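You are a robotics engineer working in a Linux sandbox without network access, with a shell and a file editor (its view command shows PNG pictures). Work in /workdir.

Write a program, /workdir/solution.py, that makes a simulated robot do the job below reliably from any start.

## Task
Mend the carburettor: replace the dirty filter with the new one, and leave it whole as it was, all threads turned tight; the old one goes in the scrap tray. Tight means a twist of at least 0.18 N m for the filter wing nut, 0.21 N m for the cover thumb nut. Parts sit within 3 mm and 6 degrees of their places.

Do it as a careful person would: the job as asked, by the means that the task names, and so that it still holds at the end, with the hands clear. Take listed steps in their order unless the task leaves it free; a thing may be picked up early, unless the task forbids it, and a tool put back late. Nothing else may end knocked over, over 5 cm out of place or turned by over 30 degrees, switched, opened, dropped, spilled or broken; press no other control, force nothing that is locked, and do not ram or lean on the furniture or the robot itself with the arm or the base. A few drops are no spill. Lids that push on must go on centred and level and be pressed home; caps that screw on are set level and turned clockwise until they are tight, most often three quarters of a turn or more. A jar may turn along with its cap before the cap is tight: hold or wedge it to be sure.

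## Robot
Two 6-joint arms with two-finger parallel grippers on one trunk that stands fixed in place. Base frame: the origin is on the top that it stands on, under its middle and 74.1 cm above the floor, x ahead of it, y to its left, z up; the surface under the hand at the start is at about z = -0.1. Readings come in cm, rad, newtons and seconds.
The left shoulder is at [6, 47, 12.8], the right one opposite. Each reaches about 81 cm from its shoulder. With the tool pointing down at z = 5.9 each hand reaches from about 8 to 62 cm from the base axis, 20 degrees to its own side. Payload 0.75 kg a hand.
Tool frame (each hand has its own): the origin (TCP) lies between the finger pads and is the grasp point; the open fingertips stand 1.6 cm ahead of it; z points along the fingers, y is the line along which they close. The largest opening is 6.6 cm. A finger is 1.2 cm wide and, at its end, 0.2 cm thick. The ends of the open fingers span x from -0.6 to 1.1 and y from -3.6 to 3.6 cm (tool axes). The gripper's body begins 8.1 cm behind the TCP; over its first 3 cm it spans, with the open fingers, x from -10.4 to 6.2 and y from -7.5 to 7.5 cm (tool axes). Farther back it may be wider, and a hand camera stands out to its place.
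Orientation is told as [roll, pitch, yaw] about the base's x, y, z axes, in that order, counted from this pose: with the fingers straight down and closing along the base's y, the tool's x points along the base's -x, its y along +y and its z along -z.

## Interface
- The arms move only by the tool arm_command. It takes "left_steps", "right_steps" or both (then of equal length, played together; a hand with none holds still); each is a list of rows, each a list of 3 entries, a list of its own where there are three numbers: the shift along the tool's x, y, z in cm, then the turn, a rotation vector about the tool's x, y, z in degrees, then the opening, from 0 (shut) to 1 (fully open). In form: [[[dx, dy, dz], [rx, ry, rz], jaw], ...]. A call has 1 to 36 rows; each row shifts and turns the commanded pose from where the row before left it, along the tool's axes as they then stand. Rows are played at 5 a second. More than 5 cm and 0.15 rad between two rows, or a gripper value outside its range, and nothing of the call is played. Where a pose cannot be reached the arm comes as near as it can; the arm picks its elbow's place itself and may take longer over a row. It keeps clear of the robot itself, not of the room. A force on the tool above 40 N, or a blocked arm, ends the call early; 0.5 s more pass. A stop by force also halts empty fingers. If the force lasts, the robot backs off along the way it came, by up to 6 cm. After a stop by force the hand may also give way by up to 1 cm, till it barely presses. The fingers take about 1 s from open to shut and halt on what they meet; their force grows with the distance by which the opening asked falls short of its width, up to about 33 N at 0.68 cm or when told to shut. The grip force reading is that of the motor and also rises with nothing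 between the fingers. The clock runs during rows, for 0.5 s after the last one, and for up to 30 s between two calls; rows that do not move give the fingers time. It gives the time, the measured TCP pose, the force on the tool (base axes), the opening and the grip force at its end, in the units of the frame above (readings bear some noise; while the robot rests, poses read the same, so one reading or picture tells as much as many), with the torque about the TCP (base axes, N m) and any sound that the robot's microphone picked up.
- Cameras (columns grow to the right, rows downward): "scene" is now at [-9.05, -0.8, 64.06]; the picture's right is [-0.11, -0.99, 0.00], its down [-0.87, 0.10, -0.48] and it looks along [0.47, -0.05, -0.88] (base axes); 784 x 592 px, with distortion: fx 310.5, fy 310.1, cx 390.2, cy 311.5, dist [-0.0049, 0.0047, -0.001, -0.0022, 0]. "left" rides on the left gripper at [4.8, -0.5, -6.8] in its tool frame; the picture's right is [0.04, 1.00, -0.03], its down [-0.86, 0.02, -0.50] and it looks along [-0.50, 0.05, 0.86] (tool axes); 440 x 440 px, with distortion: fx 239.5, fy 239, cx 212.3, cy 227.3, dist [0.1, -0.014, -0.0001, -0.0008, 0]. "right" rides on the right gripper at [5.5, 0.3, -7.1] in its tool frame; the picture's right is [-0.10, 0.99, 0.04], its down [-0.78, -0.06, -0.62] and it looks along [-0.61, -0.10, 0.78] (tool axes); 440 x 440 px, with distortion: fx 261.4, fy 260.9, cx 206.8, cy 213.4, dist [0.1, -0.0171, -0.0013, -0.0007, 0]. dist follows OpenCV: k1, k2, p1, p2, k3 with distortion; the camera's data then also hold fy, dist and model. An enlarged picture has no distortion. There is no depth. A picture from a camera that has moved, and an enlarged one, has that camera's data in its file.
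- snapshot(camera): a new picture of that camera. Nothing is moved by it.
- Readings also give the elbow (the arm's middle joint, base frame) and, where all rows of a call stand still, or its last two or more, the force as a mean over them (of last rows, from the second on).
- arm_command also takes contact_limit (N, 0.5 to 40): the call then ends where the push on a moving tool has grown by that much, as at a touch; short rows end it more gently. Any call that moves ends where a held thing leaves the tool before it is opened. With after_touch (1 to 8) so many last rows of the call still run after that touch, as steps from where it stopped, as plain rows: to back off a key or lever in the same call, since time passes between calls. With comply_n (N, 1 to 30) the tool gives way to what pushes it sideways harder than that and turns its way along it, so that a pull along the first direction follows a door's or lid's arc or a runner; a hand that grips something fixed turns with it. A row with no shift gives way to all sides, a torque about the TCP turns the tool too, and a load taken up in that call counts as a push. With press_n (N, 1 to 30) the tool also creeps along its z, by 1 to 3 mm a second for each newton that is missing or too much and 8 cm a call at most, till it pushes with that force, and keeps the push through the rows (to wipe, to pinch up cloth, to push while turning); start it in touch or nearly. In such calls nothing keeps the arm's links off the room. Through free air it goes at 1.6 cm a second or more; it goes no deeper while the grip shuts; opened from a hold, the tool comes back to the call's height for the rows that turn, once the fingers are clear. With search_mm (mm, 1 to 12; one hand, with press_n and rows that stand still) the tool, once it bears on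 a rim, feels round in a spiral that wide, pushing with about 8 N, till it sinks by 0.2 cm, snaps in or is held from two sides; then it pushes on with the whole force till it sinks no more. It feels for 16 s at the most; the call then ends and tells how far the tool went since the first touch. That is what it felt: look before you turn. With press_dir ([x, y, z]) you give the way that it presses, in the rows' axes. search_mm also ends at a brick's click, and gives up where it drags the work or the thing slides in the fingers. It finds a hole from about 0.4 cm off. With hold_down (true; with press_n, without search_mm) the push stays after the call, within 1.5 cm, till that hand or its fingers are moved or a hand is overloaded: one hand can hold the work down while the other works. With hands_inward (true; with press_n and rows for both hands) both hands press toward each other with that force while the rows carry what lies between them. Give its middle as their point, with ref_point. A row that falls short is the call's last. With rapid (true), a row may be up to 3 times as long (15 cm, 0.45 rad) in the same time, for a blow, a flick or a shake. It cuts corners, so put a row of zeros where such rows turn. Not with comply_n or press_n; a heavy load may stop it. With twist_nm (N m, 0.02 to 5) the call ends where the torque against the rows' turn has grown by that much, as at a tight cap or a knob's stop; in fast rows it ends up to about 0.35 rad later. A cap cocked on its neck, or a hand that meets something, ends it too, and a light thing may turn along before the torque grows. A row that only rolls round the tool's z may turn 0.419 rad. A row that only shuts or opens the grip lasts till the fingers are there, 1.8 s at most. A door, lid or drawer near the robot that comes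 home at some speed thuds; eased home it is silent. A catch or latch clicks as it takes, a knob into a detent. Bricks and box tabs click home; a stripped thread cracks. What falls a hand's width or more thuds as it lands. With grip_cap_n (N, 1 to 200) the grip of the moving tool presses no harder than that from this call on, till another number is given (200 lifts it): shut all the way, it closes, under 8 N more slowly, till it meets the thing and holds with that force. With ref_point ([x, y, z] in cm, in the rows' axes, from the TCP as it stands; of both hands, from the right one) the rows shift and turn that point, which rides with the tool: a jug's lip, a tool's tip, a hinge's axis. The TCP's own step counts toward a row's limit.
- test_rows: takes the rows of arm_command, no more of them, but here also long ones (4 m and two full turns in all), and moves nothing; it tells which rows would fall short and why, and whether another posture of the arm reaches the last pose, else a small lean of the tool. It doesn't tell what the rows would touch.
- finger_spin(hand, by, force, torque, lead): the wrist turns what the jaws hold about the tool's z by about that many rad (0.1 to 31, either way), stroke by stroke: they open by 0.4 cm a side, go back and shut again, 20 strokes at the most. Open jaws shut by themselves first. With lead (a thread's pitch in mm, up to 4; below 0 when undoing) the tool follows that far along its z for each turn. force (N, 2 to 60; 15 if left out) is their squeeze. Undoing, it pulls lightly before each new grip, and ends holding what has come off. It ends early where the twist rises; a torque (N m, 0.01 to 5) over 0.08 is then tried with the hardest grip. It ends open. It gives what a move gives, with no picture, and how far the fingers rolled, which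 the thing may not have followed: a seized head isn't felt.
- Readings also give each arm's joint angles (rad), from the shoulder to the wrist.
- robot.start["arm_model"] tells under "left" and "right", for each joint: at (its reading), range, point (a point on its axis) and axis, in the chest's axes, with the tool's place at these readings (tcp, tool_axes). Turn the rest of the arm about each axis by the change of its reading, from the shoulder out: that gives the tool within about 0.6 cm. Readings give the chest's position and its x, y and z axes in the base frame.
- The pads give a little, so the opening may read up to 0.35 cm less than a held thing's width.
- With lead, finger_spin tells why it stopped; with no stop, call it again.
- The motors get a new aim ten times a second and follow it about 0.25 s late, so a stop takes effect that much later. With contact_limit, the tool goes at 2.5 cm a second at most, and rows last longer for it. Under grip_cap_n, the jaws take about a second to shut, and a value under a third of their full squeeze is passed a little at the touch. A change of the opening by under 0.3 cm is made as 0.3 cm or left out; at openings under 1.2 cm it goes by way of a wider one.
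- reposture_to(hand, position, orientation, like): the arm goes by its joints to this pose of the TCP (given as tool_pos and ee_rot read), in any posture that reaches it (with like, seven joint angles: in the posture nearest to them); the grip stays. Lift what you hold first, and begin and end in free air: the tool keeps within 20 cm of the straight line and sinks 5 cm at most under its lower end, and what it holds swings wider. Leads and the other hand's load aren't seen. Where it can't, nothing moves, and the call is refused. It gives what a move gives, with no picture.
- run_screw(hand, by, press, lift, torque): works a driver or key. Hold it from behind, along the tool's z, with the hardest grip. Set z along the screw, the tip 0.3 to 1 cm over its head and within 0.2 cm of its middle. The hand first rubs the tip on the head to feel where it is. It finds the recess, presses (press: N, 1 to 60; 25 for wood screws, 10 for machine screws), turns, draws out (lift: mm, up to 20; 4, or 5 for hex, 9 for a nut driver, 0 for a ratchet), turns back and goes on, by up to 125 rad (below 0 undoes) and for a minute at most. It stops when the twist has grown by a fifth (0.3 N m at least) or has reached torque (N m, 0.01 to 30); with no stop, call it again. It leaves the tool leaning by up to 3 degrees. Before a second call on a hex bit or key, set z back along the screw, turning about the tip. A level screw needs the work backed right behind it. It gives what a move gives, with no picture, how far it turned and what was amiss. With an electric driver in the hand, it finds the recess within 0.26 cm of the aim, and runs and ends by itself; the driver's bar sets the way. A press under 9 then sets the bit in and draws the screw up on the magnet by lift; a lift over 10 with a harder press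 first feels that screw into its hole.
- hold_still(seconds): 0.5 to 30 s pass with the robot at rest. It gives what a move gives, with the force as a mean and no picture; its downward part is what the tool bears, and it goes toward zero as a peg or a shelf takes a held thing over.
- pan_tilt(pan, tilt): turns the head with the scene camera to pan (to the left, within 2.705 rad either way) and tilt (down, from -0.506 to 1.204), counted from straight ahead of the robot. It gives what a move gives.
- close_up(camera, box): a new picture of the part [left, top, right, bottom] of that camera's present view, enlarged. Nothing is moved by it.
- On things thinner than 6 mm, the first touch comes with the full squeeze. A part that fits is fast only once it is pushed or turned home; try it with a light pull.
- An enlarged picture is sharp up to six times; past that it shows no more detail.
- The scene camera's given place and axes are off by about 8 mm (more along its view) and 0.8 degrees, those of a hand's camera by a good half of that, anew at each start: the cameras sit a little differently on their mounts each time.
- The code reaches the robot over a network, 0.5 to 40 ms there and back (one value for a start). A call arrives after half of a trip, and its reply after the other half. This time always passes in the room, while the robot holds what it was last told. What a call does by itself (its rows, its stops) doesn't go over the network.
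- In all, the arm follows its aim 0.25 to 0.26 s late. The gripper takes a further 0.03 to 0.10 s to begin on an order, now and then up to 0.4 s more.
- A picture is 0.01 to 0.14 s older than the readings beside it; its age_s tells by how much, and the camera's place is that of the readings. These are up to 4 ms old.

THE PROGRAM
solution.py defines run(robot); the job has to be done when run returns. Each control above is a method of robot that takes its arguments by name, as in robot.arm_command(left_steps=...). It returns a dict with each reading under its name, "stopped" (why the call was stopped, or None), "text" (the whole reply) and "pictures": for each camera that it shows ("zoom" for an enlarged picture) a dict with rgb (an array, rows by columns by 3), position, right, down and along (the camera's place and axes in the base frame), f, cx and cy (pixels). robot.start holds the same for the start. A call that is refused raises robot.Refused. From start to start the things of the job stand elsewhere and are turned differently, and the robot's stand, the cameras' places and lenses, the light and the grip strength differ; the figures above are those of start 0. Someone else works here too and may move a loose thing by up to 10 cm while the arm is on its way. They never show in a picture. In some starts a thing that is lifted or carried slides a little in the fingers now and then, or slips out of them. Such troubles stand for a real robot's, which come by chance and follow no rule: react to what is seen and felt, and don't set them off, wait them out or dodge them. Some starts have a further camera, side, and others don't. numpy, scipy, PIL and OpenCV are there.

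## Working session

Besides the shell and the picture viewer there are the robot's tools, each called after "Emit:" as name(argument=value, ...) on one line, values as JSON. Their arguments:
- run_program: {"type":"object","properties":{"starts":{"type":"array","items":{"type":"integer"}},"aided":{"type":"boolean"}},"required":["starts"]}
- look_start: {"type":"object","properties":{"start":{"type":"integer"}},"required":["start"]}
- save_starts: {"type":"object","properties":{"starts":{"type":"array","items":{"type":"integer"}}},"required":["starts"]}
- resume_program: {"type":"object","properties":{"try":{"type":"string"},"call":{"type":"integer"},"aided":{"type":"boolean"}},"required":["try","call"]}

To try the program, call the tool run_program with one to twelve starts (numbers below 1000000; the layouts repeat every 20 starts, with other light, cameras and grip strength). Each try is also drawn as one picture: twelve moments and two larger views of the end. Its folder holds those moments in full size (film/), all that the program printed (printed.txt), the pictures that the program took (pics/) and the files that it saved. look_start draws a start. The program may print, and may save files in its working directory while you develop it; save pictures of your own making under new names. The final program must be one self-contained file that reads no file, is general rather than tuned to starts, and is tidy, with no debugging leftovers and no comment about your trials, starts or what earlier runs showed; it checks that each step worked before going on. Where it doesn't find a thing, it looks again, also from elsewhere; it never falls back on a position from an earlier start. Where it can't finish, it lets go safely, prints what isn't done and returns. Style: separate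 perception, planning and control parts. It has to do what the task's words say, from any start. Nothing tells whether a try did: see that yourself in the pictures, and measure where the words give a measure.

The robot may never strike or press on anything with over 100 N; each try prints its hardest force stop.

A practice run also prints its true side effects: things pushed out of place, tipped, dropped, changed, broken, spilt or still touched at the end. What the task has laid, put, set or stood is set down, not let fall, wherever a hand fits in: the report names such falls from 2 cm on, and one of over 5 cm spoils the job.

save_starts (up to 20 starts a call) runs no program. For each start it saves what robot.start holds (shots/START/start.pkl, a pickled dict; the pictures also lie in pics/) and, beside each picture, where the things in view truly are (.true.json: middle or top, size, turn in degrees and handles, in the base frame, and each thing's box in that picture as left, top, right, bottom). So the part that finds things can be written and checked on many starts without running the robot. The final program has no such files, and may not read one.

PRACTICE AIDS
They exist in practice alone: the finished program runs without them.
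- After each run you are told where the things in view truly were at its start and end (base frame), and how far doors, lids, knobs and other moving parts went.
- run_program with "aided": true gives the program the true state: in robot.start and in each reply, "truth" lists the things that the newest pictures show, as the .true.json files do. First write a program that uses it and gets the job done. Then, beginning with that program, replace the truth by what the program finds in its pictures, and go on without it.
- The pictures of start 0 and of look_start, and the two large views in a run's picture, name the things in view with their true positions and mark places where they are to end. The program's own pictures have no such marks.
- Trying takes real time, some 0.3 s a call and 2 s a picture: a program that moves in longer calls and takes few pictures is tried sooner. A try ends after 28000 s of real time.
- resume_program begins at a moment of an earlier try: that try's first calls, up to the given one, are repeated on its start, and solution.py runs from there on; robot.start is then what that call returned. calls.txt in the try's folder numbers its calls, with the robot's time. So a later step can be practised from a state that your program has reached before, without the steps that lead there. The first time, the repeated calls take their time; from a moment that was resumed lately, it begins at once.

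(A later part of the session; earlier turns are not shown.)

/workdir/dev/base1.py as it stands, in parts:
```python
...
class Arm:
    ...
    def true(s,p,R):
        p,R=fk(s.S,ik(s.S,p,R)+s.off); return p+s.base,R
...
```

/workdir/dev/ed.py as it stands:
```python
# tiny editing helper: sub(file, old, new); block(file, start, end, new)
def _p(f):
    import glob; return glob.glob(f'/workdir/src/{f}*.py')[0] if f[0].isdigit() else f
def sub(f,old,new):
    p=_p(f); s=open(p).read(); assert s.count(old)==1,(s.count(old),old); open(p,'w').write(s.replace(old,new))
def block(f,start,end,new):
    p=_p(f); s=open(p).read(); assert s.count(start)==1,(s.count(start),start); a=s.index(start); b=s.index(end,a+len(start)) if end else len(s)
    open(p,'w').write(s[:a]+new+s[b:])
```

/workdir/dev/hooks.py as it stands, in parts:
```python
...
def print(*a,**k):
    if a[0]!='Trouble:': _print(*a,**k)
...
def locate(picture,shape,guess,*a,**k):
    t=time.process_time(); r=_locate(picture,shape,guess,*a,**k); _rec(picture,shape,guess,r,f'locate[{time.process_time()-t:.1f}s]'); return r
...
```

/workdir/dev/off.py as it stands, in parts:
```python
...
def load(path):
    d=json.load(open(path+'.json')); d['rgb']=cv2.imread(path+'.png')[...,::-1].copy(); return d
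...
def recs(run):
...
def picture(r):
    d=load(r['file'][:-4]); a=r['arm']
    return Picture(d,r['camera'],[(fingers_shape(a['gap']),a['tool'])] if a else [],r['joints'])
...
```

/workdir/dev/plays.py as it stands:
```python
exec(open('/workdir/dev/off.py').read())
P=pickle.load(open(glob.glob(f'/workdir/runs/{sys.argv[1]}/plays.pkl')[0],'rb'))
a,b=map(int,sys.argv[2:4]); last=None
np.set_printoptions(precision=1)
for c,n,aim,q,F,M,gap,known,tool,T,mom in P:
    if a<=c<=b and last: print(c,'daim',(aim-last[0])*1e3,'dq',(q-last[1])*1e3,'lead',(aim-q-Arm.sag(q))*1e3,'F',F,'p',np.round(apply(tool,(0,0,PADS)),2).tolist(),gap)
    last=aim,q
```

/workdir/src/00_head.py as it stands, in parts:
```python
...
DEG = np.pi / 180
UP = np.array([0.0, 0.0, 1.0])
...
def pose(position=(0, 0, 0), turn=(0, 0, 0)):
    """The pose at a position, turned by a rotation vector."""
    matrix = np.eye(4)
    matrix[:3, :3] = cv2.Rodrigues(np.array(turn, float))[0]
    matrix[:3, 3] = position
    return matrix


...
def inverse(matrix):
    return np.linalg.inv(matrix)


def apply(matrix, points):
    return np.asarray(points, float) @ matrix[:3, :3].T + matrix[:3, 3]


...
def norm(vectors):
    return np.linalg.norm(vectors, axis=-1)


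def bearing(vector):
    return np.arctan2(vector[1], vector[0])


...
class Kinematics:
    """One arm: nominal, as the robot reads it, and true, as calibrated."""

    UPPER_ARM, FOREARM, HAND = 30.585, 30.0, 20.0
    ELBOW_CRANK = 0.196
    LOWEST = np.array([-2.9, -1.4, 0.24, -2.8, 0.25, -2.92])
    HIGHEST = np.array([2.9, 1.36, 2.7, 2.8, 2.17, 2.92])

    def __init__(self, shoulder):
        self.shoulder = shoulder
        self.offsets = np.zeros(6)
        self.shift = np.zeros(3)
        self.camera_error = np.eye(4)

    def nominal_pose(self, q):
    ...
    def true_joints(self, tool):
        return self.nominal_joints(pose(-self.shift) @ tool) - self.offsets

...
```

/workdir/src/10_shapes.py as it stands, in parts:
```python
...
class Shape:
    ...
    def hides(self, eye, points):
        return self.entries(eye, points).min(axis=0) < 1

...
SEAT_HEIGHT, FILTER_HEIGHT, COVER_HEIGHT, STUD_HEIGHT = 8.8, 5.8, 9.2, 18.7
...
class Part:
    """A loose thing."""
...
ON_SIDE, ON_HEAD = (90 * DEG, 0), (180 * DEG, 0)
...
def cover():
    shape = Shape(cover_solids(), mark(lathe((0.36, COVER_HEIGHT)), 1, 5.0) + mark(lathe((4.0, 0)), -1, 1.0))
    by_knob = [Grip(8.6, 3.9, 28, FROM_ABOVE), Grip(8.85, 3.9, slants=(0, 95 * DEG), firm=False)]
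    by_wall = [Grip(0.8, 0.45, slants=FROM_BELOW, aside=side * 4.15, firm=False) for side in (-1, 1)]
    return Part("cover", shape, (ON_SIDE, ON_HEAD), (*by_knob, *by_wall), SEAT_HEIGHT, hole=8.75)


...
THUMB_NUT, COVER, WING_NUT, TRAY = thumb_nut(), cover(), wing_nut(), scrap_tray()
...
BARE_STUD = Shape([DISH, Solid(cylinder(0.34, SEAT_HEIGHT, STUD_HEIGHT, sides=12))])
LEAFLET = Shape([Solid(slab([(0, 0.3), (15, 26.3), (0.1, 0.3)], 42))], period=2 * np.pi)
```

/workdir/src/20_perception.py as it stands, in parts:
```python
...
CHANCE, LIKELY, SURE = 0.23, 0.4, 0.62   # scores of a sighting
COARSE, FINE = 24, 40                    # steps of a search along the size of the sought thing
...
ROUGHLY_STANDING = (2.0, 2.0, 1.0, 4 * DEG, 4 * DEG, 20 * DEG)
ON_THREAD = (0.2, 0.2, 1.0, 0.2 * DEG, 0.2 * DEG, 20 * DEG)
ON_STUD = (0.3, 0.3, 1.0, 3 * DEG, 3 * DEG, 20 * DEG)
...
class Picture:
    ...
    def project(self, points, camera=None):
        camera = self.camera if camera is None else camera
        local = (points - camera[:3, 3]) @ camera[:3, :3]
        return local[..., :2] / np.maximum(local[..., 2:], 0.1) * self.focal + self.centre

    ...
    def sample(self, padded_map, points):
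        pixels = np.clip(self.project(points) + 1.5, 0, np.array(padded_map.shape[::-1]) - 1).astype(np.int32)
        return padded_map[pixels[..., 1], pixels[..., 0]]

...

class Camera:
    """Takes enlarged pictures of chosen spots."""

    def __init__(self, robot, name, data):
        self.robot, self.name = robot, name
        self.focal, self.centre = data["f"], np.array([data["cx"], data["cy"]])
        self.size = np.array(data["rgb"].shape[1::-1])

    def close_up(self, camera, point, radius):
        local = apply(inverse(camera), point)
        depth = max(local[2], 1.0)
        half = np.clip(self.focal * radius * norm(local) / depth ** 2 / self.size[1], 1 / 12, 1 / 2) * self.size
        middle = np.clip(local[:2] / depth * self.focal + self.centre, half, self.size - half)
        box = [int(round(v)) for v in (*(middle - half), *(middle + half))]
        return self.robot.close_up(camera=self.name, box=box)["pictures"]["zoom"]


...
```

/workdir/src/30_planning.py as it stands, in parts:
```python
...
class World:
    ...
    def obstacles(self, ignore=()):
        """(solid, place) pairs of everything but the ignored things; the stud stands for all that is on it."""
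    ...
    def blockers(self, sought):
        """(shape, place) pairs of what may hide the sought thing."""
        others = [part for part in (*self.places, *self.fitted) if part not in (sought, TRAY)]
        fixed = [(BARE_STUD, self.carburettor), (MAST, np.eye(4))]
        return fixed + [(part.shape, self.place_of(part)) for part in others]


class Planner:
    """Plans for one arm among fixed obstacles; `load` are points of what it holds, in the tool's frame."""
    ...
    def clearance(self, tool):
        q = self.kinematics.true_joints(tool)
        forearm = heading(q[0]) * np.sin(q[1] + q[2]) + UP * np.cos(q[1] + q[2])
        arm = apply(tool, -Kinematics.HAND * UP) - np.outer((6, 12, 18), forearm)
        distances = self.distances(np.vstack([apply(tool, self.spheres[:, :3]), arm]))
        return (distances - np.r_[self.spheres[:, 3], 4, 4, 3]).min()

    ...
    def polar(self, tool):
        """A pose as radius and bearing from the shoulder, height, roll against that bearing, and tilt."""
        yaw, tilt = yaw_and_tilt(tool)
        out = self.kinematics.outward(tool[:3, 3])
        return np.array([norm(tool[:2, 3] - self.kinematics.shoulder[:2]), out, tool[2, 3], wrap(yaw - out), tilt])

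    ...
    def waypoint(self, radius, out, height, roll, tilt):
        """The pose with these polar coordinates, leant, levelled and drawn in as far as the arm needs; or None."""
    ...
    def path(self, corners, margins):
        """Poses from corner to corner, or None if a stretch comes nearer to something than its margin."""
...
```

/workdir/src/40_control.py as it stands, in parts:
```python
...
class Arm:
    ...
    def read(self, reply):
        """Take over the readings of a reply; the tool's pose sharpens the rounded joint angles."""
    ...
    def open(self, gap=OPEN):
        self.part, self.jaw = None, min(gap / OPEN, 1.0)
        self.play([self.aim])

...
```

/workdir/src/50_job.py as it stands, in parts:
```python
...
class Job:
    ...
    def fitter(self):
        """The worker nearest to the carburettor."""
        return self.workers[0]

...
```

```bash
cd /workdir && python dev/plays.py 055_start408 565 574 | cut -c1-200; python dev/plays.py 055_start408 620 628| cut -c1-200; python dev/plays.py 055_start409 754 756; python - <<'E'
import pickle,cv2,glob,numpy as np
P=pickle.load(open('/workdir/runs/055_start408/plays.pkl','rb'))
print([(p[0],p[3].round(2).tolist()) for p in P if p[0] in (620,623,626,640,643)])
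ims=[cv2.resize(cv2.imread(sorted(glob.glob(f'/workdir/runs/055_start{s}/film/*.png'))[-1]),(480,362)) for s in (401,403,405,408,409,412)]
cv2.imwrite('/tmp/m.png',np.vstack([np.hstack(ims[:3]),np.hstack(ims[3:])]))
E
```

```text
565 daim [  0.   28.7   8.5 -15.8 -29.6  27.2] dq [ -0.8  28.3   4.8 -13.5 -23.9  26.4] lead [-5.1 13.3  6.5 -7.  -9.5  0.7] F [-1.7  1.2  6.3] p [30.65, -32.68, 0.72] 6.6
566 daim [ 1.5 -4.  -2.  -4.  -6.   0. ] dq [-0.1 -0.3  0.5  0.  -2.4 -9.3] lead [ -3.5   9.6   4.1 -11.  -13.1  10. ] F [-5.9  0.  10.6] p [30.66, -32.65, 0.7] 6.6
567 daim [ 1.  -2.9 -1.2 -4.2 -5.1  0. ] dq [-0.1  0.4 -0.1  0.4  0.5 -0.1] lead [ -2.3   6.4   2.9 -15.5 -18.7  10.1] F [-4.9 -0.9  7.3] p [30.65, -32.66, 0.69] 6.6
568 daim [ 0.7 -1.9 -0.9 -4.3 -5.5  0. ] dq [ 1.8 -0.6  1.7 -3.5 -1.9  0.4] lead [ -3.4   5.1   0.4 -16.3 -22.2   9.7] F [-7.6  1.1 12.3] p [30.65, -32.64, 0.69] 6.6
569 daim [ 1.  -1.5 -0.1 -4.6 -4.7  0. ] dq [ 0.7 -1.2  1.3 -2.  -1.3  1.5] lead [ -3.1   4.7  -1.1 -18.9 -25.6   8.2] F [-7.5  0.4 11.6] p [30.65, -32.63, 0.71] 6.6
570 daim [ 0.9 -1.4  0.3 -4.6 -4.5  0. ] dq [-0.2 -1.1  0.8 -0.2 -1.3 -0.1] lead [ -1.9   4.4  -1.6 -23.3 -28.8   8.3] F [-8.3 -2.  12. ] p [30.65, -32.63, 0.72] 6.6
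571 daim [ 0.6 -1.3  0.5 -4.6 -4.4  0. ] dq [ 4.3 -2.1  5.3 -9.1 -4.1  3.5] lead [ -5.6   5.2  -6.4 -18.7 -29.2   4.8] F [-10.4  -1.1  16.8] p [30.64, -32.62, 0.72] 6.6
572 daim [-5.3 -1.6  1.9  0.  -8.4  0. ] dq [-0.2 -0.5  0.4 -1.3 -1.7 -1.6] lead [-10.7   4.1  -4.9 -17.4 -35.9   6.3] F [-11.8  -0.9  15.8] p [30.66, -32.6, 0.72] 6.61
573 daim [ -3.7  12.7   1.5  -1.2 -10.3   0. ] dq [-0.5 -2.3  3.3 -1.3 -4.9  0. ] lead [-14.   19.2  -6.7 -17.3 -41.4   6.3] F [-16.2  -3.8  26.7] p [30.65, -32.61, 0.7] 6.61
574 daim [0. 0. 0. 0. 0. 0.] dq [ 0.4 -1.2  2.5  6.5  2.9 -6.8] lead [-14.3  20.3  -9.3 -23.7 -44.3  13.1] F [-20.9  -5.3  31.3] p [30.47, -32.71, 0.67] 6.19
620 daim [ -298.1  -315.1   794.3  1632.3  -798.8 -1776.8] dq [ -287.   -344.8   783.4  1629.8  -803.2 -1778.9] lead [-7.9  7.2  5.   5.7  3.3 -5.1] F [0.2 1.7 3.1] p [34.48, -26.09, 4.67] 6.6
622 daim [  43.   167.   -52.6  314.4   12.5 -321.1] dq [  34.3  169.3  -42.2  315.6    7.9 -317.2] lead [ 0.9  6.1 -6.7  4.5  7.9 -9. ] F [-3.9 -2.7  3. ] p [35.87, -24.53, 1.46] 6.6
623 daim [-10.   38.4  22.1  85.6  16.1 -94.5] dq [ -3.   26.4  11.3  80.7  15.6 -91.3] lead [ -6.2  18.    3.7   9.4   8.5 -12.2] F [-3.6 -2.5  8.8] p [35.77, -24.68, 0.69] 6.6
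624 daim [ 1.8 -5.4 -1.1 14.9  4.7  0. ] dq [-3.2  3.   0.8 10.9  8.8 -1.1] lead [ -1.1   9.6   1.7  13.3   4.4 -11.1] F [-1.  -1.1  4.9] p [35.82, -24.66, 0.7] 6.6
625 daim [ 0.3 -2.9 -0.5  9.8  4.   0. ] dq [-0.2  0.3 -0.  20.8  5.1 -8.4] lead [-0.6  6.4  1.2  2.3  3.4 -2.6] F [-1.2  0.4  3.9] p [35.97, -24.59, 0.83] 6.6
626 daim [ 0.2 -1.9 11.4 27.6  7.   0. ] dq [-2.  -0.5  9.9 29.4  6.8 -9.5] lead [1.6 4.8 2.7 0.4 3.5 6.9] F [1.4 1.6 1.6] p [35.86, -24.72, 0.78] 6.6
627 daim [-0.5 -1.5  8.1 29.6 13.9  0. ] dq [-0.4  0.1  4.6 22.7  8.4  7.6] lead [ 1.5  3.3  6.1  7.3  9.1 -0.7] F [ 1.3 -0.1 -0.7] p [35.86, -24.7, 0.84] 6.6
628 daim [-0.5 -1.   7.1 22.7 11.9  0. ] dq [ 0.6  0.3  5.5 23.6 16.1  1. ] lead [ 0.5  2.   7.7  6.4  4.8 -1.7] F [1.  1.1 2. ] p [35.79, -24.54, 0.98] 6.6
755 daim [  81.5 1072.  -888.1 -184.8 -252.4 1225.6] dq [  102.7  1055.4 -1251.8  -205.1    -9.5  1168.8] lead [ -13.1   24.9  371.7   16.  -240.9   61.1] F [1.  0.2 5.9] p [60.74, -46.07, 26.57] 6.6
756 daim [  13.1  -24.9 -371.7  -16.   240.9  -61.1] dq [ -0.3  -6.9  14.3   0.4 -12.6   0.1] lead [  0.3   6.9 -14.3  -0.4  12.6  -0.1] F [7.9 0.9 6.4] p [60.82, -46.09, 26.56] 6.6
[(620, [0.39, 0.12, 2.35, 1.59, 0.37, -2.09]), (623, [0.42, 0.32, 2.32, 1.98, 0.39, -2.5]), (626, [0.42, 0.32, 2.33, 2.04, 0.41, -2.51]), (640, [0.42, 0.32, 2.51, 2.43, 0.67, -2.51]), (643, [0.38, 0.06, 2.57, 2.12, 0.58, -2.23])]
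```

View /tmp/m.png

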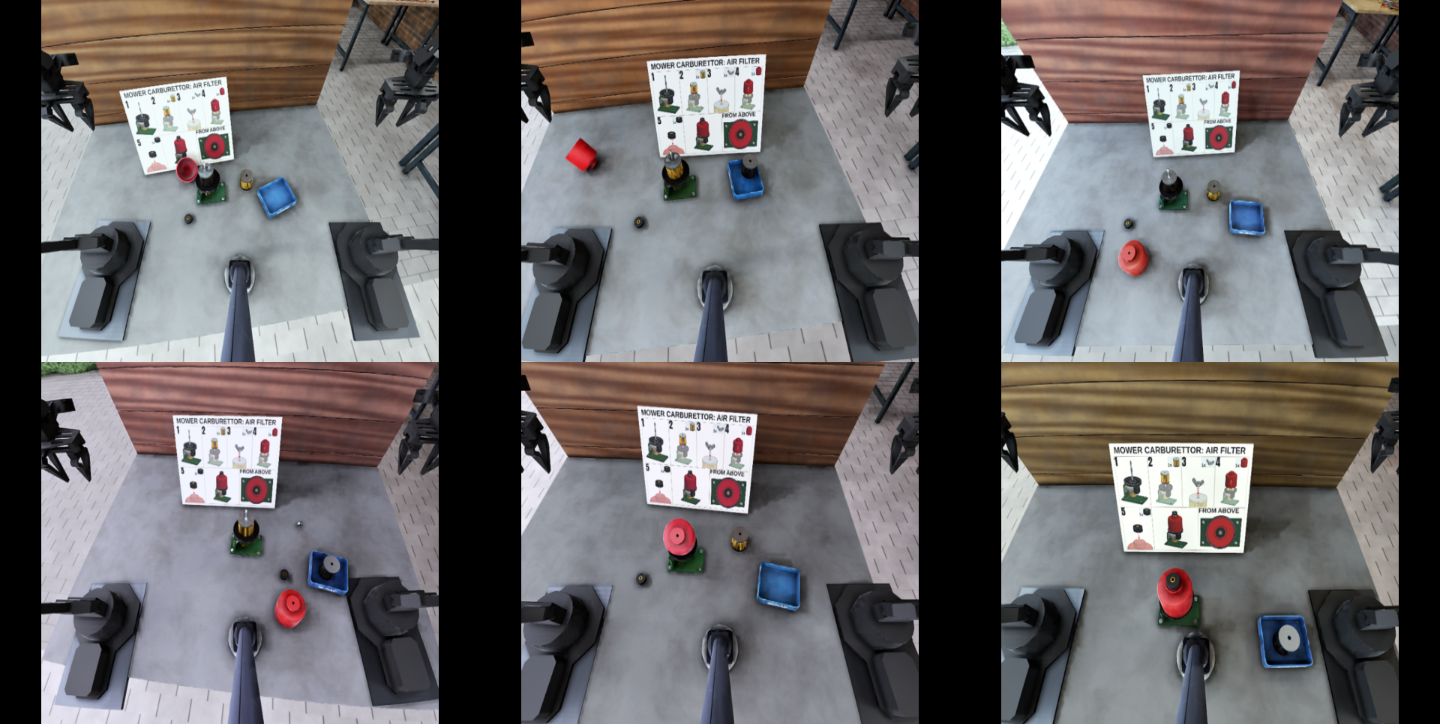

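```bash
cd /workdir && cat > dev/snap.py <<'E'
# offline access to the job state of a logged run
exec(open('/workdir/dev/off.py').read())
import io,zlib,types
class _R:
    class Refused(Exception): pass
def snap(run,call):
    S=pickle.load(open(glob.glob(f'/workdir/runs/{run}/snaps.pkl')[0],'rb')); k=max(n for n in S if n<=call)
    class U(pickle.Unpickler):
        def persistent_load(s,k): return _R if k=='@robot' else _R.Refused if k=='@refused' else globals()[k]
    return U(io.BytesIO(zlib.decompress(S[k]))).load()
def pic(run,call,sought=None):
    r=[r for r in recs(run) if r['zoom']==call][0]; p=picture(r); j=snap(run,call)
    if sought: p.blockers=[*p.blockers,*j.world.blockers(sought)]
    return p,j
E
cat > /tmp/v.py <<'E'
exec(open('/workdir/dev/snap.py').read())
j=snap('055_start408',643); a=j.fitter.arm; P=Planner(a.kinematics,j.world.obstacles()); f=P.polar(a.tool); print(f,P.clearance(a.tool))
for r in (0,1.8,4,7,10,15,22):
    w=P.waypoint(*(f+(0,0,r,0,0))); print(r,None if w is None else (P.polar(w),P.clearance(w).round(1),a.kinematics.true_joints(w)))
# false positives of the search on the stud
NEXT={'NEW_FILTER':WING_NUT,'DIRTY_FILTER':WING_NUT,'COVER':THUMB_NUT,'WING_NUT':COVER}; out={}; true={}
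for run in sorted(glob.glob('/workdir/runs/04[679]*'))[::2]:
    run=os.path.basename(run)
    for r in recs(run):
        if r['arm'] and r['shape'] in (*NEXT,'THUMB_NUT') and not r['arm']['held'] and norm((r['guess'][:3,3]-r['axis'])[:2])<.5 and r['score']:
            true.setdefault(r['shape'],[]).append(r['score'])
            if r['shape'] not in NEXT: continue
            part=NEXT[r['shape']]; p=picture(r); seat=pose(r['axis']+part.seat*UP); p.blockers=[*p.blockers,(BARE_STUD,pose(r['axis']))]
            s=locate(p,part.shape,seat,.2,ON_THREAD,FINE,np.arange(-0.3, STUD_HEIGHT - part.seat + 0.2, 0.12),least=0) if part.pitch else locate(p,part.shape,seat,.4,ON_STUD,FINE,np.arange(-0.3, 1.7, 0.15),least=0)
            out.setdefault(part.name,[]).append(s.score if s else 0)
for k,v in out.items(): print('false',k,np.sort(v)[-8:],len(v))
for k,v in true.items(): print('true',k,np.sort(v)[:8],len(v))
E
python /tmp/v.py
```

```text
[31.36  0.7   5.78  0.08  0.96] 1.4847426347736743
0 (array([31.36,  0.7 ,  5.78,  0.08,  0.88]), np.float64(1.0), array([ 0.63, -0.03,  2.57,  2.75,  0.26, -2.89]))
1.8 (array([31.36,  0.7 ,  7.58,  0.08,  0.96]), np.float64(0.0), array([ 0.62, -0.09,  2.59,  2.74,  0.3 , -2.89]))
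4 (array([31.36,  0.7 ,  9.78,  0.08,  1.01]), np.float64(-0.1), array([ 0.61, -0.18,  2.59,  2.69,  0.27, -2.83]))
7 (array([31.36,  0.7 , 12.78,  0.07,  1.1 ]), np.float64(1.3), array([ 0.61, -0.28,  2.59,  2.63,  0.25, -2.77]))
10 (array([31.36,  0.7 , 15.78,  0.07,  1.2 ]), np.float64(1.1), array([ 0.6 , -0.37,  2.59,  2.64,  0.28, -2.77]))
15 (array([31.36,  0.7 , 20.78,  0.08,  0.96]), np.float64(7.7), array([ 0.62, -0.47,  2.3 ,  0.35,  0.33, -0.45]))
22 (array([31.36,  0.7 , 27.78,  0.08,  0.96]), np.float64(10.4), array([ 0.62, -0.51,  2.09,  0.22,  0.58, -0.3 ]))
false thumb nut [0.22 0.22 0.22 0.22 0.22 0.23 0.24 0.25] 34
false cover [0.   0.   0.   0.   0.   0.   0.   0.05] 51
false wing nut [0.26 0.27 0.27 0.28 0.29 0.3  0.31 0.33] 38
true THUMB_NUT [0.71 0.73 0.73 0.74 0.74 0.74 0.74 0.75] 51
true COVER [0.84 0.85 0.85 0.86 0.86 0.86 0.87 0.87] 34
true WING_NUT [0.47 0.49 0.52 0.54 0.54 0.55 0.57 0.58] 51
true DIRTY_FILTER [0.65 0.7  0.7  0.73 0.73 0.74 0.74 0.76] 21
true NEW_FILTER [0.74 0.76 0.79 0.8  0.8  0.8  0.8  0.8 ] 17
```

```bash
cd /workdir && cp -r src backup/src_055 && cat > /tmp/e.py <<'E'
exec(open('/workdir/dev/ed.py').read())
# --- models
sub('00','''    LOWEST = np.array([-2.9, -1.4, 0.24, -2.8, 0.25, -2.92])
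    HIGHEST = np.array([2.9, 1.36, 2.7, 2.8, 2.17, 2.92])''','''    LOWEST = np.array([-2.9, -1.4, 0.24, -2.0, 0.25, -2.92])
    HIGHEST = np.array([2.9, 1.36, 2.7, 2.0, 2.17, 2.92])''')
sub('10','''    return Part("cover", shape, (ON_SIDE, ON_HEAD), (*by_knob''','''    on_shoulder = (139 * DEG, 0)
    return Part("cover", shape, (ON_SIDE, on_shoulder, ON_HEAD), (*by_knob''')
# --- perception
sub('20','''ON_THREAD = (''','''LEANING = (2.0, 2.0, 2.0, 10 * DEG, 10 * DEG, 20 * DEG)
ON_THREAD = (''')
sub('20','''class Camera:
''','''def locate_leaning(picture, shape, middle, radius, least=SURE):
    """The best sighting of a shape that is propped up at any angle with its middle near this point, or None."""
    guesses = [pose(middle, (0, tip, 0)) @ pose(-shape.middle) for tip in np.arange(10, 180, 20) * DEG]
    heights = np.linspace(-0.3, 0.3, 5) * shape.size
    sightings = [locate(picture, shape, guess, radius, LEANING, heights=heights, least=least) for guess in guesses]
    return max(filter(None, sightings), key=lambda sighting: sighting.score, default=None)


def locate_wall(picture, leaflet):
    """The place of the wall behind the leaflet: on the line of the table across which the colour changes most."""
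    colours, line = np.pad(picture.rgb, ((1, 1), (1, 1), (0, 0))), np.outer(np.arange(-50, 51), (0, 1, 0))

    def contrast(place):
        before, behind = (apply(place, line + (side, 0, 0)) for side in (-1.5, 1.5))
        change = picture.sample(colours, before) - picture.sample(colours, behind)
        hidden = LEAFLET.hides(apply(inverse(leaflet), picture.eye), apply(inverse(leaflet), before))
        return norm(change[~hidden].sum(axis=0))

    lines = itertools.product(leaflet[0, 3] + np.arange(12, 46), np.arange(-16, 17) * DEG)
    return max((pose((x, 0, leaflet[2, 3]), yaw * UP) for x, yaw in lines), key=contrast)


class Camera:
''')
sub('20','np.array(padded_map.shape[::-1])','np.array(padded_map.shape[1::-1])')
E
python /tmp/e.py && cat > /tmp/v.py <<'E'
exec(open('/workdir/dev/snap.py').read())
ims=[]
for run in sorted(glob.glob('/workdir/runs/04[67]*'))[:20]:
    r=[r for r in recs(os.path.basename(run)) if r['shape']=='LEAFLET'][0]; p=picture(r); t=time.time(); W=locate_wall(p,r['place'])
    print(run[-3:],W[0,3].round(),round(bearing(W[:,0])/DEG),(W[0,3]-r['place'][0,3]).round(),round(time.time()-t,1),end=' | ')
    im=p.rgb[...,::-1].astype(np.uint8).copy()
    for u in p.project(apply(W,np.outer(np.arange(-50,51,3),(0,1,0)))): cv2.circle(im,tuple(u.astype(int)),3,(0,255,0),-1)
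    ims.append(cv2.resize(im[40:300,130:650],(300,150),interpolation=cv2.INTER_AREA))
cv2.imwrite('/tmp/m.png',np.vstack([np.hstack(ims[i:i+5]) for i in range(0,20,5)]))
p,j=pic('055_start409',181,COVER); t=time.time(); p.blockers=[]; s=locate_leaning(p,COVER.shape,j.world.axis+15*UP,3.5,.3); print(s.score,apply(s.place,COVER.shape.middle),np.arccos(s.place[2,2])/DEG,time.time()-t)
E
python /tmp/v.py
```

```text
201 74.0 8 33.0 0.1 | 202 78.0 6 39.0 0.1 | 203 74.0 6 31.0 0.1 | 204 75.0 3 29.0 0.1 | 205 93.0 9 43.0 0.1 | 206 65.0 0 26.0 0.1 | 207 84.0 16 37.0 0.1 | 208 69.0 -6 25.0 0.1 | 209 66.0 -3 22.0 0.1 | 210 65.0 -3 24.0 0.1 | 211 74.0 6 25.0 0.1 | 212 72.0 0 44.0 0.1 | 213 68.0 -7 28.0 0.1 | 214 62.0 1 28.0 0.1 | 215 71.0 3 28.0 0.1 | 216 70.0 -6 25.0 0.1 | 217 75.0 -8 44.0 0.1 | 218 93.0 12 43.0 0.1 | 219 67.0 -2 24.0 0.1 | 220 73.0 -2 36.0 0.1 | 0.8829572897425308 [23.71 11.95 13.91] 26.990994213476366 3.7583675384521484
```

View /tmp/m.png

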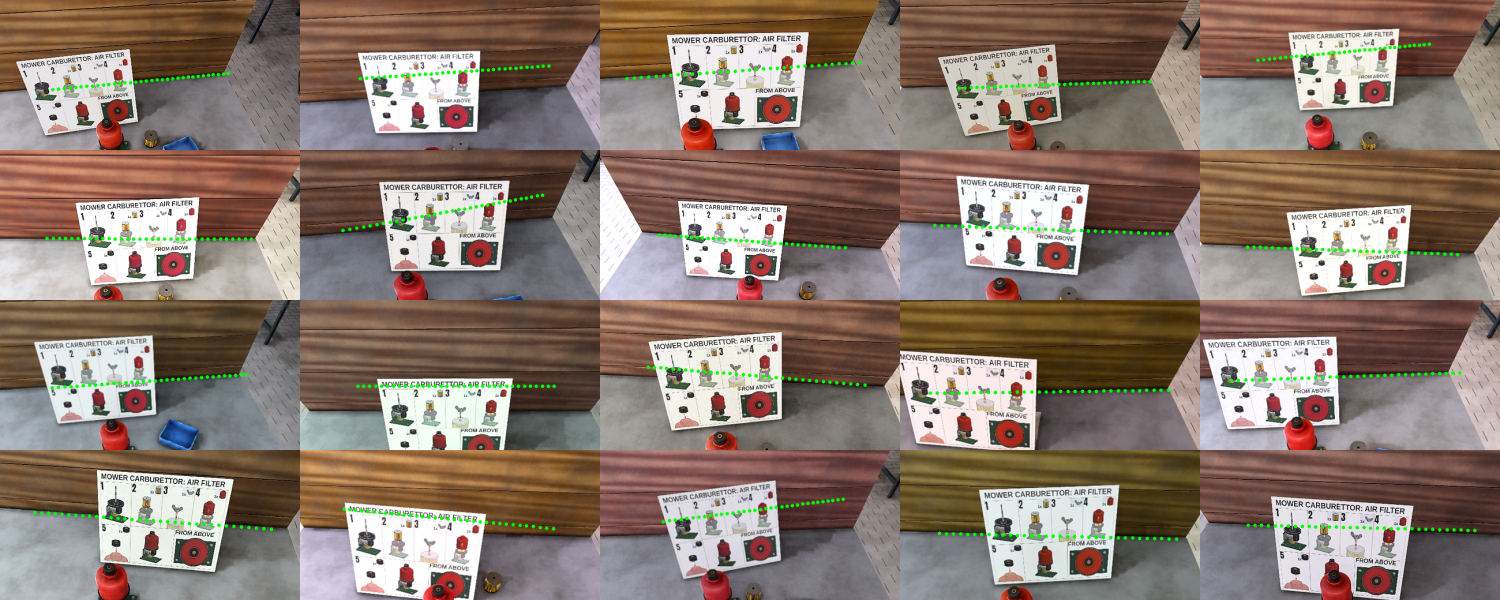

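```bash
cd /workdir && ls && wc -l src/*.py && cat src/00_head.py src/10_shapes.py
```

```text
__pycache__
backup
dev
pics
runs
shots
solution.py
src
start0
  145 src/00_head.py
  234 src/10_shapes.py
  305 src/20_perception.py
  405 src/30_planning.py
  228 src/40_control.py
  304 src/45_skills.py
  261 src/50_job.py
 1882 total
"""Change the air filter of a mower carburettor with a two-armed robot.

The file has five parts: models (the arms' kinematics and the things' shapes),
perception (shapes fitted to pictures, calibration of the arms), planning (clear
hand poses, routes and parking places), control (an arm's moves and skills) and the job.
Lengths are in cm, angles in rad, poses are 4 x 4 matrices in the base frame.
"""
import itertools
from dataclasses import dataclass, field, replace
from functools import partial

import cv2
import numpy as np
from scipy.optimize import least_squares
from scipy.spatial import ConvexHull
from scipy.spatial.transform import Rotation

DEG = np.pi / 180
UP = np.array([0.0, 0.0, 1.0])


class Trouble(Exception):
    """A step did not work."""


class Dropped(Trouble):
    """The held part has left the fingers."""

    def __init__(self, part, position):
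        super().__init__(f"the {part.name} slipped from the fingers")
        self.part, self.position = part, position


# ======================================================================================
# Models: poses and kinematics
# ======================================================================================

def pose(position=(0, 0, 0), turn=(0, 0, 0)):
    """The pose at a position, turned by a rotation vector."""
    matrix = np.eye(4)
    matrix[:3, :3] = cv2.Rodrigues(np.array(turn, float))[0]
    matrix[:3, 3] = position
    return matrix


def about_y(angle):
    return pose(turn=(0, angle, 0))


def about_z(angle):
    return pose(turn=(0, 0, angle))


def inverse(matrix):
    return np.linalg.inv(matrix)


def apply(matrix, points):
    return np.asarray(points, float) @ matrix[:3, :3].T + matrix[:3, 3]


def turn_of(matrix):
    return Rotation.from_matrix(matrix[:3, :3]).as_rotvec()


def nudged(matrix, shift=(0, 0, 0), turn=(0, 0, 0)):
    """The pose shifted, and turned about its own origin, along the base's axes."""
    result = pose(turn=turn) @ matrix
    result[:3, 3] = matrix[:3, 3] + shift
    return result


def norm(vectors):
    return np.linalg.norm(vectors, axis=-1)


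def bearing(vector):
    return np.arctan2(vector[1], vector[0])


def heading(angle):
    return np.array([np.cos(angle), np.sin(angle), 0.0])


def wrap(angle, period=2 * np.pi):
    return (angle + period / 2) % period - period / 2


def jacobian(function, x, step=1e-5):
    value = function(x)
    return np.array([(function(x + step * e) - value) / step for e in np.eye(len(x))]).T


class Kinematics:
    """One arm: nominal, as the robot reads it, and true, as calibrated."""

    UPPER_ARM, FOREARM, HAND = 30.585, 30.0, 20.0
    ELBOW_CRANK = 0.196
    LOWEST = np.array([-2.9, -1.4, 0.24, -2.0, 0.25, -2.92])
    HIGHEST = np.array([2.9, 1.36, 2.7, 2.0, 2.17, 2.92])

    def __init__(self, shoulder):
        self.shoulder = shoulder
        self.offsets = np.zeros(6)
        self.shift = np.zeros(3)
        self.camera_error = np.eye(4)

    def nominal_pose(self, q):
        elbow = pose(self.shoulder, q[0] * UP) @ about_y(q[1])
        wrist = elbow @ pose(self.UPPER_ARM * UP, (0, q[2], 0)) @ pose(self.FOREARM * UP, q[3] * UP)
        return wrist @ about_y(q[4]) @ pose(self.HAND * UP, q[5] * UP)

    def nominal_joints(self, tool):
        """The joints for a pose of the tool, with the elbow up."""
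        a, b = self.UPPER_ARM, self.FOREARM
        wrist = tool[:3, 3] - self.HAND * tool[:3, 2] - self.shoulder
        span = np.clip(norm(wrist), 1.0, a + b - 1e-3)
        pitch = np.arccos(wrist[2] / norm(wrist)) - np.arccos((a * a + span ** 2 - b * b) / (2 * a * span))
        bend = np.arccos((span ** 2 - a * a - b * b) / (2 * a * b))
        m = (about_z(bearing(wrist)) @ about_y(pitch + bend)).T @ tool
        return np.array([bearing(wrist), pitch, bend, np.arctan2(m[1, 2], m[0, 2]),
                         np.arccos(np.clip(m[2, 2], -1, 1)), np.arctan2(m[2, 1], -m[2, 0])])

    def true_pose(self, q):
        return pose(self.shift) @ self.nominal_pose(q + self.offsets)

    def true_joints(self, tool):
        return self.nominal_joints(pose(-self.shift) @ tool) - self.offsets

    def reaches(self, tool):
        q = self.true_joints(tool)
        return bool(np.all(q > self.LOWEST) and np.all(q < self.HIGHEST))

    def outward(self, point):
        return bearing(point - self.shoulder)

    def within_reach(self, tool, most_lean):
        """The pose, leant outward about the TCP no more than it takes to reach it; None if that fails."""
        sideways = heading(self.outward(tool[:3, 3]) - np.pi / 2)
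        leant = (nudged(tool, turn=lean * sideways) for lean in np.arange(0, most_lean + 1e-6, DEG))
        return next(filter(self.reaches, leant), None)

    def true_camera(self, q, given):
        """Where the hand's camera truly is when the robot gives its pose as `given`."""
        return self.true_pose(q) @ self.camera_error @ inverse(self.nominal_pose(q)) @ given


# ======================================================================================
# Models: shapes of the things
# ======================================================================================

def lathe(*profile, sides=40):
    """Corners of a body of revolution from (radius, height) pairs."""
    angles = np.arange(sides) * 2 * np.pi / sides
    return np.array([(r * np.cos(a), r * np.sin(a), z) for r, z in profile for a in angles])


def cylinder(radius, bottom, top, sides=40):
    return lathe((radius, bottom), (radius, top), sides=sides)


def slab(outline, thickness):
    """Corners of an outline in the x-z plane, thickened along y."""
    return np.array([(x, side * thickness / 2, z) for x, z in outline for side in (-1, 1)])


def rectangle(length, width, height):
    return np.array([(x * length / 2, y * width / 2, height) for x, y in ((1, 1), (-1, 1), (-1, -1), (1, -1))])


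def box(length, width, height):
    return np.vstack([rectangle(length, width, 0), rectangle(length, width, height)])


class Solid:
    """A convex body, with a colour if it has a dependable one."""

    def __init__(self, corners, colour=None):
        hull = ConvexHull(corners)
        self.corners, self.colour = corners, colour
        self.planes = np.unique(hull.equations.round(6), axis=0)
        self.edges = []
        for face, neighbours in enumerate(hull.neighbors):
            for opposite, other in enumerate(neighbours):
                a, b = hull.equations[[face, other], :3]
                if face < other and a @ b < 1 - 1e-6:
                    start, end = corners[np.delete(hull.simplices[face], opposite)]
                    self.edges.append((start, end, a, b, a @ b < 0.75, 1.0))

    def entry(self, eye, rays):
        """At what multiple of each ray it enters the body; infinite if it misses."""
        along = rays @ self.planes[:, :3].T + 1e-12
        crossing = -(self.planes[:, :3] @ eye + self.planes[:, 3] + 0.02) / along
        enter = np.where(along < 0, crossing, 0).max(axis=1)
        leave = np.where(along > 0, crossing, np.inf).min(axis=1)
        return np.where(enter < leave, enter, np.inf)


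def mark(loop, facing=1, weight=3.0):
    """Edges of a closed line, such as a hole's rim, on an upper or a lower face."""
    return [(a, b, facing * UP, facing * UP, True, weight) for a, b in zip(loop, np.roll(loop, 1, axis=0))]


class Shape:
    """A thing made of solids; its origin is the middle of its foot.

    `period` is the turn about its axis after which it looks the same, 0 if it is round.
    """

    def __init__(self, solids, marks=(), period=0.0):
        self.solids, self.period = solids, period
        edges = [edge for solid in solids for edge in solid.edges] + list(marks)
        self.starts, self.ends, self.faces_a, self.faces_b, self.sharp, self.weights = map(np.array, zip(*edges))
        self.corners = np.vstack([solid.corners for solid in solids])
        low, high = self.corners.min(axis=0), self.corners.max(axis=0)
        self.middle, self.size, self.height = (low + high) / 2, (high - low).max(), high[2]

    def footing(self, place):
        """The point under the shape's middle that is level with its lowest corner."""
        return np.r_[apply(place, self.middle)[:2], apply(place, self.corners)[:, 2].min()]

    def resting(self, footing, turned):
        """The shape's place when it is turned like this and rests on the footing."""
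        return pose(footing - self.footing(turned)) @ turned

    def entries(self, eye, points):
        return np.array([solid.entry(eye, points - eye) for solid in self.solids])

    def hides(self, eye, points):
        return self.entries(eye, points).min(axis=0) < 1

    def outline(self, eye, count):
        """Points and directions of the edges that are seen from the eye, and how long these look in all."""
        front_a = np.sum((eye - self.starts) * self.faces_a, axis=1) > 0
        front_b = np.sum((eye - self.starts) * self.faces_b, axis=1) > 0
        drawn = (front_a != front_b) | (self.sharp & front_a)
        starts, spans = self.starts[drawn], (self.ends - self.starts)[drawn]
        lengths = self.weights[drawn] * norm(np.cross(starts - eye, spans)) / norm(starts - eye) ** 2
        spread = np.interp((np.arange(count) + 0.5) / count * lengths.sum(),
                           np.r_[0, np.cumsum(lengths)], np.arange(len(lengths) + 1))
        index = spread.astype(int)
        points = starts[index] + (spread - index)[:, None] * spans[index]
        seen = ~self.hides(eye, points)
        return points[seen], spans[index][seen], lengths.sum() * seen.mean()

    def patches(self, eye):
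        """For each colour, surface points of that colour that are seen from the eye."""
        patches = {}
        for index, solid in enumerate(self.solids):
            if solid.colour:
                picks = solid.corners[np.arange(24) * 37 % len(solid.corners)]
                middle = solid.corners.mean(axis=0)
                inside = middle + np.linspace(0.3, 0.85, 24)[:, None] * (picks - middle)
                entries = self.entries(eye, inside)
                first = entries.argmin(axis=0) == index
                if first.sum() >= 3:
                    patches[solid.colour] = eye + (inside - eye)[first] * entries[index, first, None]
        return patches


SEAT_HEIGHT, FILTER_HEIGHT, COVER_HEIGHT, STUD_HEIGHT = 8.8, 5.8, 9.2, 18.7
COVER_DECK = SEAT_HEIGHT + 7.6           # the height of the flat round the cover's knob
FINGERTIPS = np.array([0.0, 0.0, 1.6])   # in the tool's frame
OPEN, AJAR = 6.6, 5.3                    # the fingers' widest gap, and one that keeps them over the filter
FULL_GRIP = 200                          # N: a cap that leaves the grip its whole strength


@dataclass(frozen=True)
class Grip:
    """Where and how hard the finger pads hold a part."""
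    height: float                # over the part's foot
    width: float
    force: float = FULL_GRIP
    slants: tuple = (0, np.pi)   # the least and the greatest angle between the hand and the part's axis
    yaw: float = None            # of the hand against a standing part, where it matters
    aside: float = 0.0           # from the part's axis, for a pinch on its wall
    endwise: bool = False        # whether the fingers close along the part's axis
    firm: bool = True            # whether the part can be fitted with it


@dataclass(frozen=True, eq=False)
class Part:
    """A loose thing."""
    name: str
    shape: Shape
    tumbles: tuple = ()     # how else it can rest: by what angle it is tipped, and rolled about its axis
    grips: tuple = ()       # the first is for fitting it
    seat: float = 0.0       # height of its foot over the table when it is fitted
    hole: float = 0.0       # height over its foot of the hole that the stud must find
    pitch: float = 0.0      # of its thread, if it is a nut

    @property
    def lean(self):
        """How far it may lean on the stud."""
        return 5 * DEG if self.pitch else 0.0

    def rests(self, footing):
        """The places in which it can rest on a footing, the upright one first."""
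        return [self.shape.resting(footing, about_y(tip) @ about_z(roll)) for tip, roll in ((0, 0), *self.tumbles)]

    def turning_grip(self, way):
        """The grip for turning it clockwise (1) or back (-1)."""
        return [grip for grip in self.grips if grip.firm][0 if way > 0 else -1]


ON_SIDE, ON_HEAD = (90 * DEG, 0), (180 * DEG, 0)
FROM_ABOVE, FROM_BESIDE, FROM_BELOW = (0, 40 * DEG), (50 * DEG, 130 * DEG), (125 * DEG, np.pi)


def by_ends(length, force=FULL_GRIP):
    return Grip(length / 2, length - 0.1, force, FROM_BESIDE, endwise=True, firm=False)


def thumb_nut_solids(foot=0.0):
    return [Solid(lathe((1.5, 0.25), (1.59, 0.33), (1.59, 1.52), (1.42, 1.6), sides=10) + foot * UP),
            Solid(cylinder(1.245, foot, foot + 0.5))]


def brass_ring(height, facing=1):
    return mark(lathe((0.535, height)), facing) + mark(lathe((0.335, height)), facing, 1.5)


def cover_solids(foot=0.0):
    return [Solid(lathe((4.3, 0), (4.3, 6.7), (4.2, 7.12), (3.9, 7.38), (2.0, 7.6)) + foot * UP, "red"),
            Solid(lathe((2.0, 7.6), (2.0, 9.1), (1.9, COVER_HEIGHT)) + foot * UP)]


def thumb_nut():
    shape = Shape(thumb_nut_solids(), brass_ring(1.6) + brass_ring(0, -1), period=36 * DEG)
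    grips = (Grip(1.05, 2.95), by_ends(1.6))
    return Part("thumb nut", shape, (ON_SIDE, ON_HEAD), grips, SEAT_HEIGHT + COVER_HEIGHT, pitch=0.1)


def cover():
    shape = Shape(cover_solids(), mark(lathe((0.36, COVER_HEIGHT)), 1, 5.0) + mark(lathe((4.0, 0)), -1, 1.0))
    by_knob = [Grip(8.6, 3.9, 28, FROM_ABOVE), Grip(8.85, 3.9, slants=(0, 95 * DEG), firm=False)]
    by_wall = [Grip(0.8, 0.45, slants=FROM_BELOW, aside=side * 4.15, firm=False) for side in (-1, 1)]
    on_shoulder = (139 * DEG, 0)
    return Part("cover", shape, (ON_SIDE, on_shoulder, ON_HEAD), (*by_knob, *by_wall), SEAT_HEIGHT, hole=8.75)


def wing_nut():
    wing = slab([(0.7, 0.15), (0.9, 0.15), (1.7, 0.7), (1.9, 1.25), (1.8, 1.6), (1.4, 1.7), (1, 1.5), (0.7, 0.9)], 0.3)
    shape = Shape([Solid(cylinder(0.8, 0, 0.8)), Solid(wing), Solid(wing * (-1, 1, 1))],
                  mark(lathe((0.425, 0.8))) + mark(lathe((0.425, 0)), -1), period=np.pi)
    tumbles = ((90 * DEG, 71 * DEG), (90 * DEG, 109 * DEG), (126 * DEG, 90 * DEG))
    by_hub = [Grip(0.5, 1.42, slants=FROM_ABOVE, yaw=side * 22.5 * DEG) for side in (-1, 1)]
    by_wing_tips = Grip(1.15, 3.65, 15, yaw=90 * DEG, firm=False)
    grips = (*by_hub, by_wing_tips, by_ends(0.9))
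    return Part("wing nut", shape, tumbles, grips, SEAT_HEIGHT + FILTER_HEIGHT, pitch=0.125)


def air_filter(name, colour):
    shape = Shape([Solid(cylinder(2.8, 0, 0.5)), Solid(cylinder(2.7, 0.4, 5.4), colour),
                   Solid(cylinder(2.8, 5.3, FILTER_HEIGHT))],
                  mark(lathe((0.45, FILTER_HEIGHT)), 1, 5.0) + mark(lathe((1.75, 0)), -1, 0.5))
    grips = (Grip(4.4, 5.5, 18), by_ends(FILTER_HEIGHT, 18))
    return Part(name, shape, (ON_SIDE, ON_HEAD), grips, SEAT_HEIGHT, hole=5.3)


def scrap_tray():
    posts = [cylinder(0.8, 0, 3.2, sides=12) + corner for corner in rectangle(11.3, 9.2, 0)]
    return Part("scrap tray", Shape([Solid(np.vstack(posts), "blue")], period=np.pi))


def fingers_shape(gap):
    """The two fingers in the tool's frame, a little oversized, as they hide things from the camera."""
    sections = ((1.85, -0.8, 0.8, 0.5), (-3.0, -2.1, 2.2, 2.4), (-6.0, -2.9, 3.6, 2.8))
    finger = np.array([(x, gap / 2 + y, z) for z, left, right, thick in sections
                       for x in (left, right) for y in (0, thick)])
    return Shape([Solid(finger), Solid(finger * (1, -1, 1))])


THUMB_NUT, COVER, WING_NUT, TRAY = thumb_nut(), cover(), wing_nut(), scrap_tray()
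DIRTY_FILTER, NEW_FILTER = air_filter("dirty filter", "dark"), air_filter("new filter", "yellow")
DISH = Solid(cylinder(4.72, 8.4, 9.4))
CARBURETTOR = Shape([DISH, *cover_solids(SEAT_HEIGHT), *thumb_nut_solids(18.03)], brass_ring(19.63), period=36 * DEG)
BARE_STUD = Shape([DISH, Solid(cylinder(0.34, SEAT_HEIGHT, STUD_HEIGHT, sides=12))])
LEAFLET = Shape([Solid(slab([(0, 0.3), (15, 26.3), (0.1, 0.3)], 42))], period=2 * np.pi)
```

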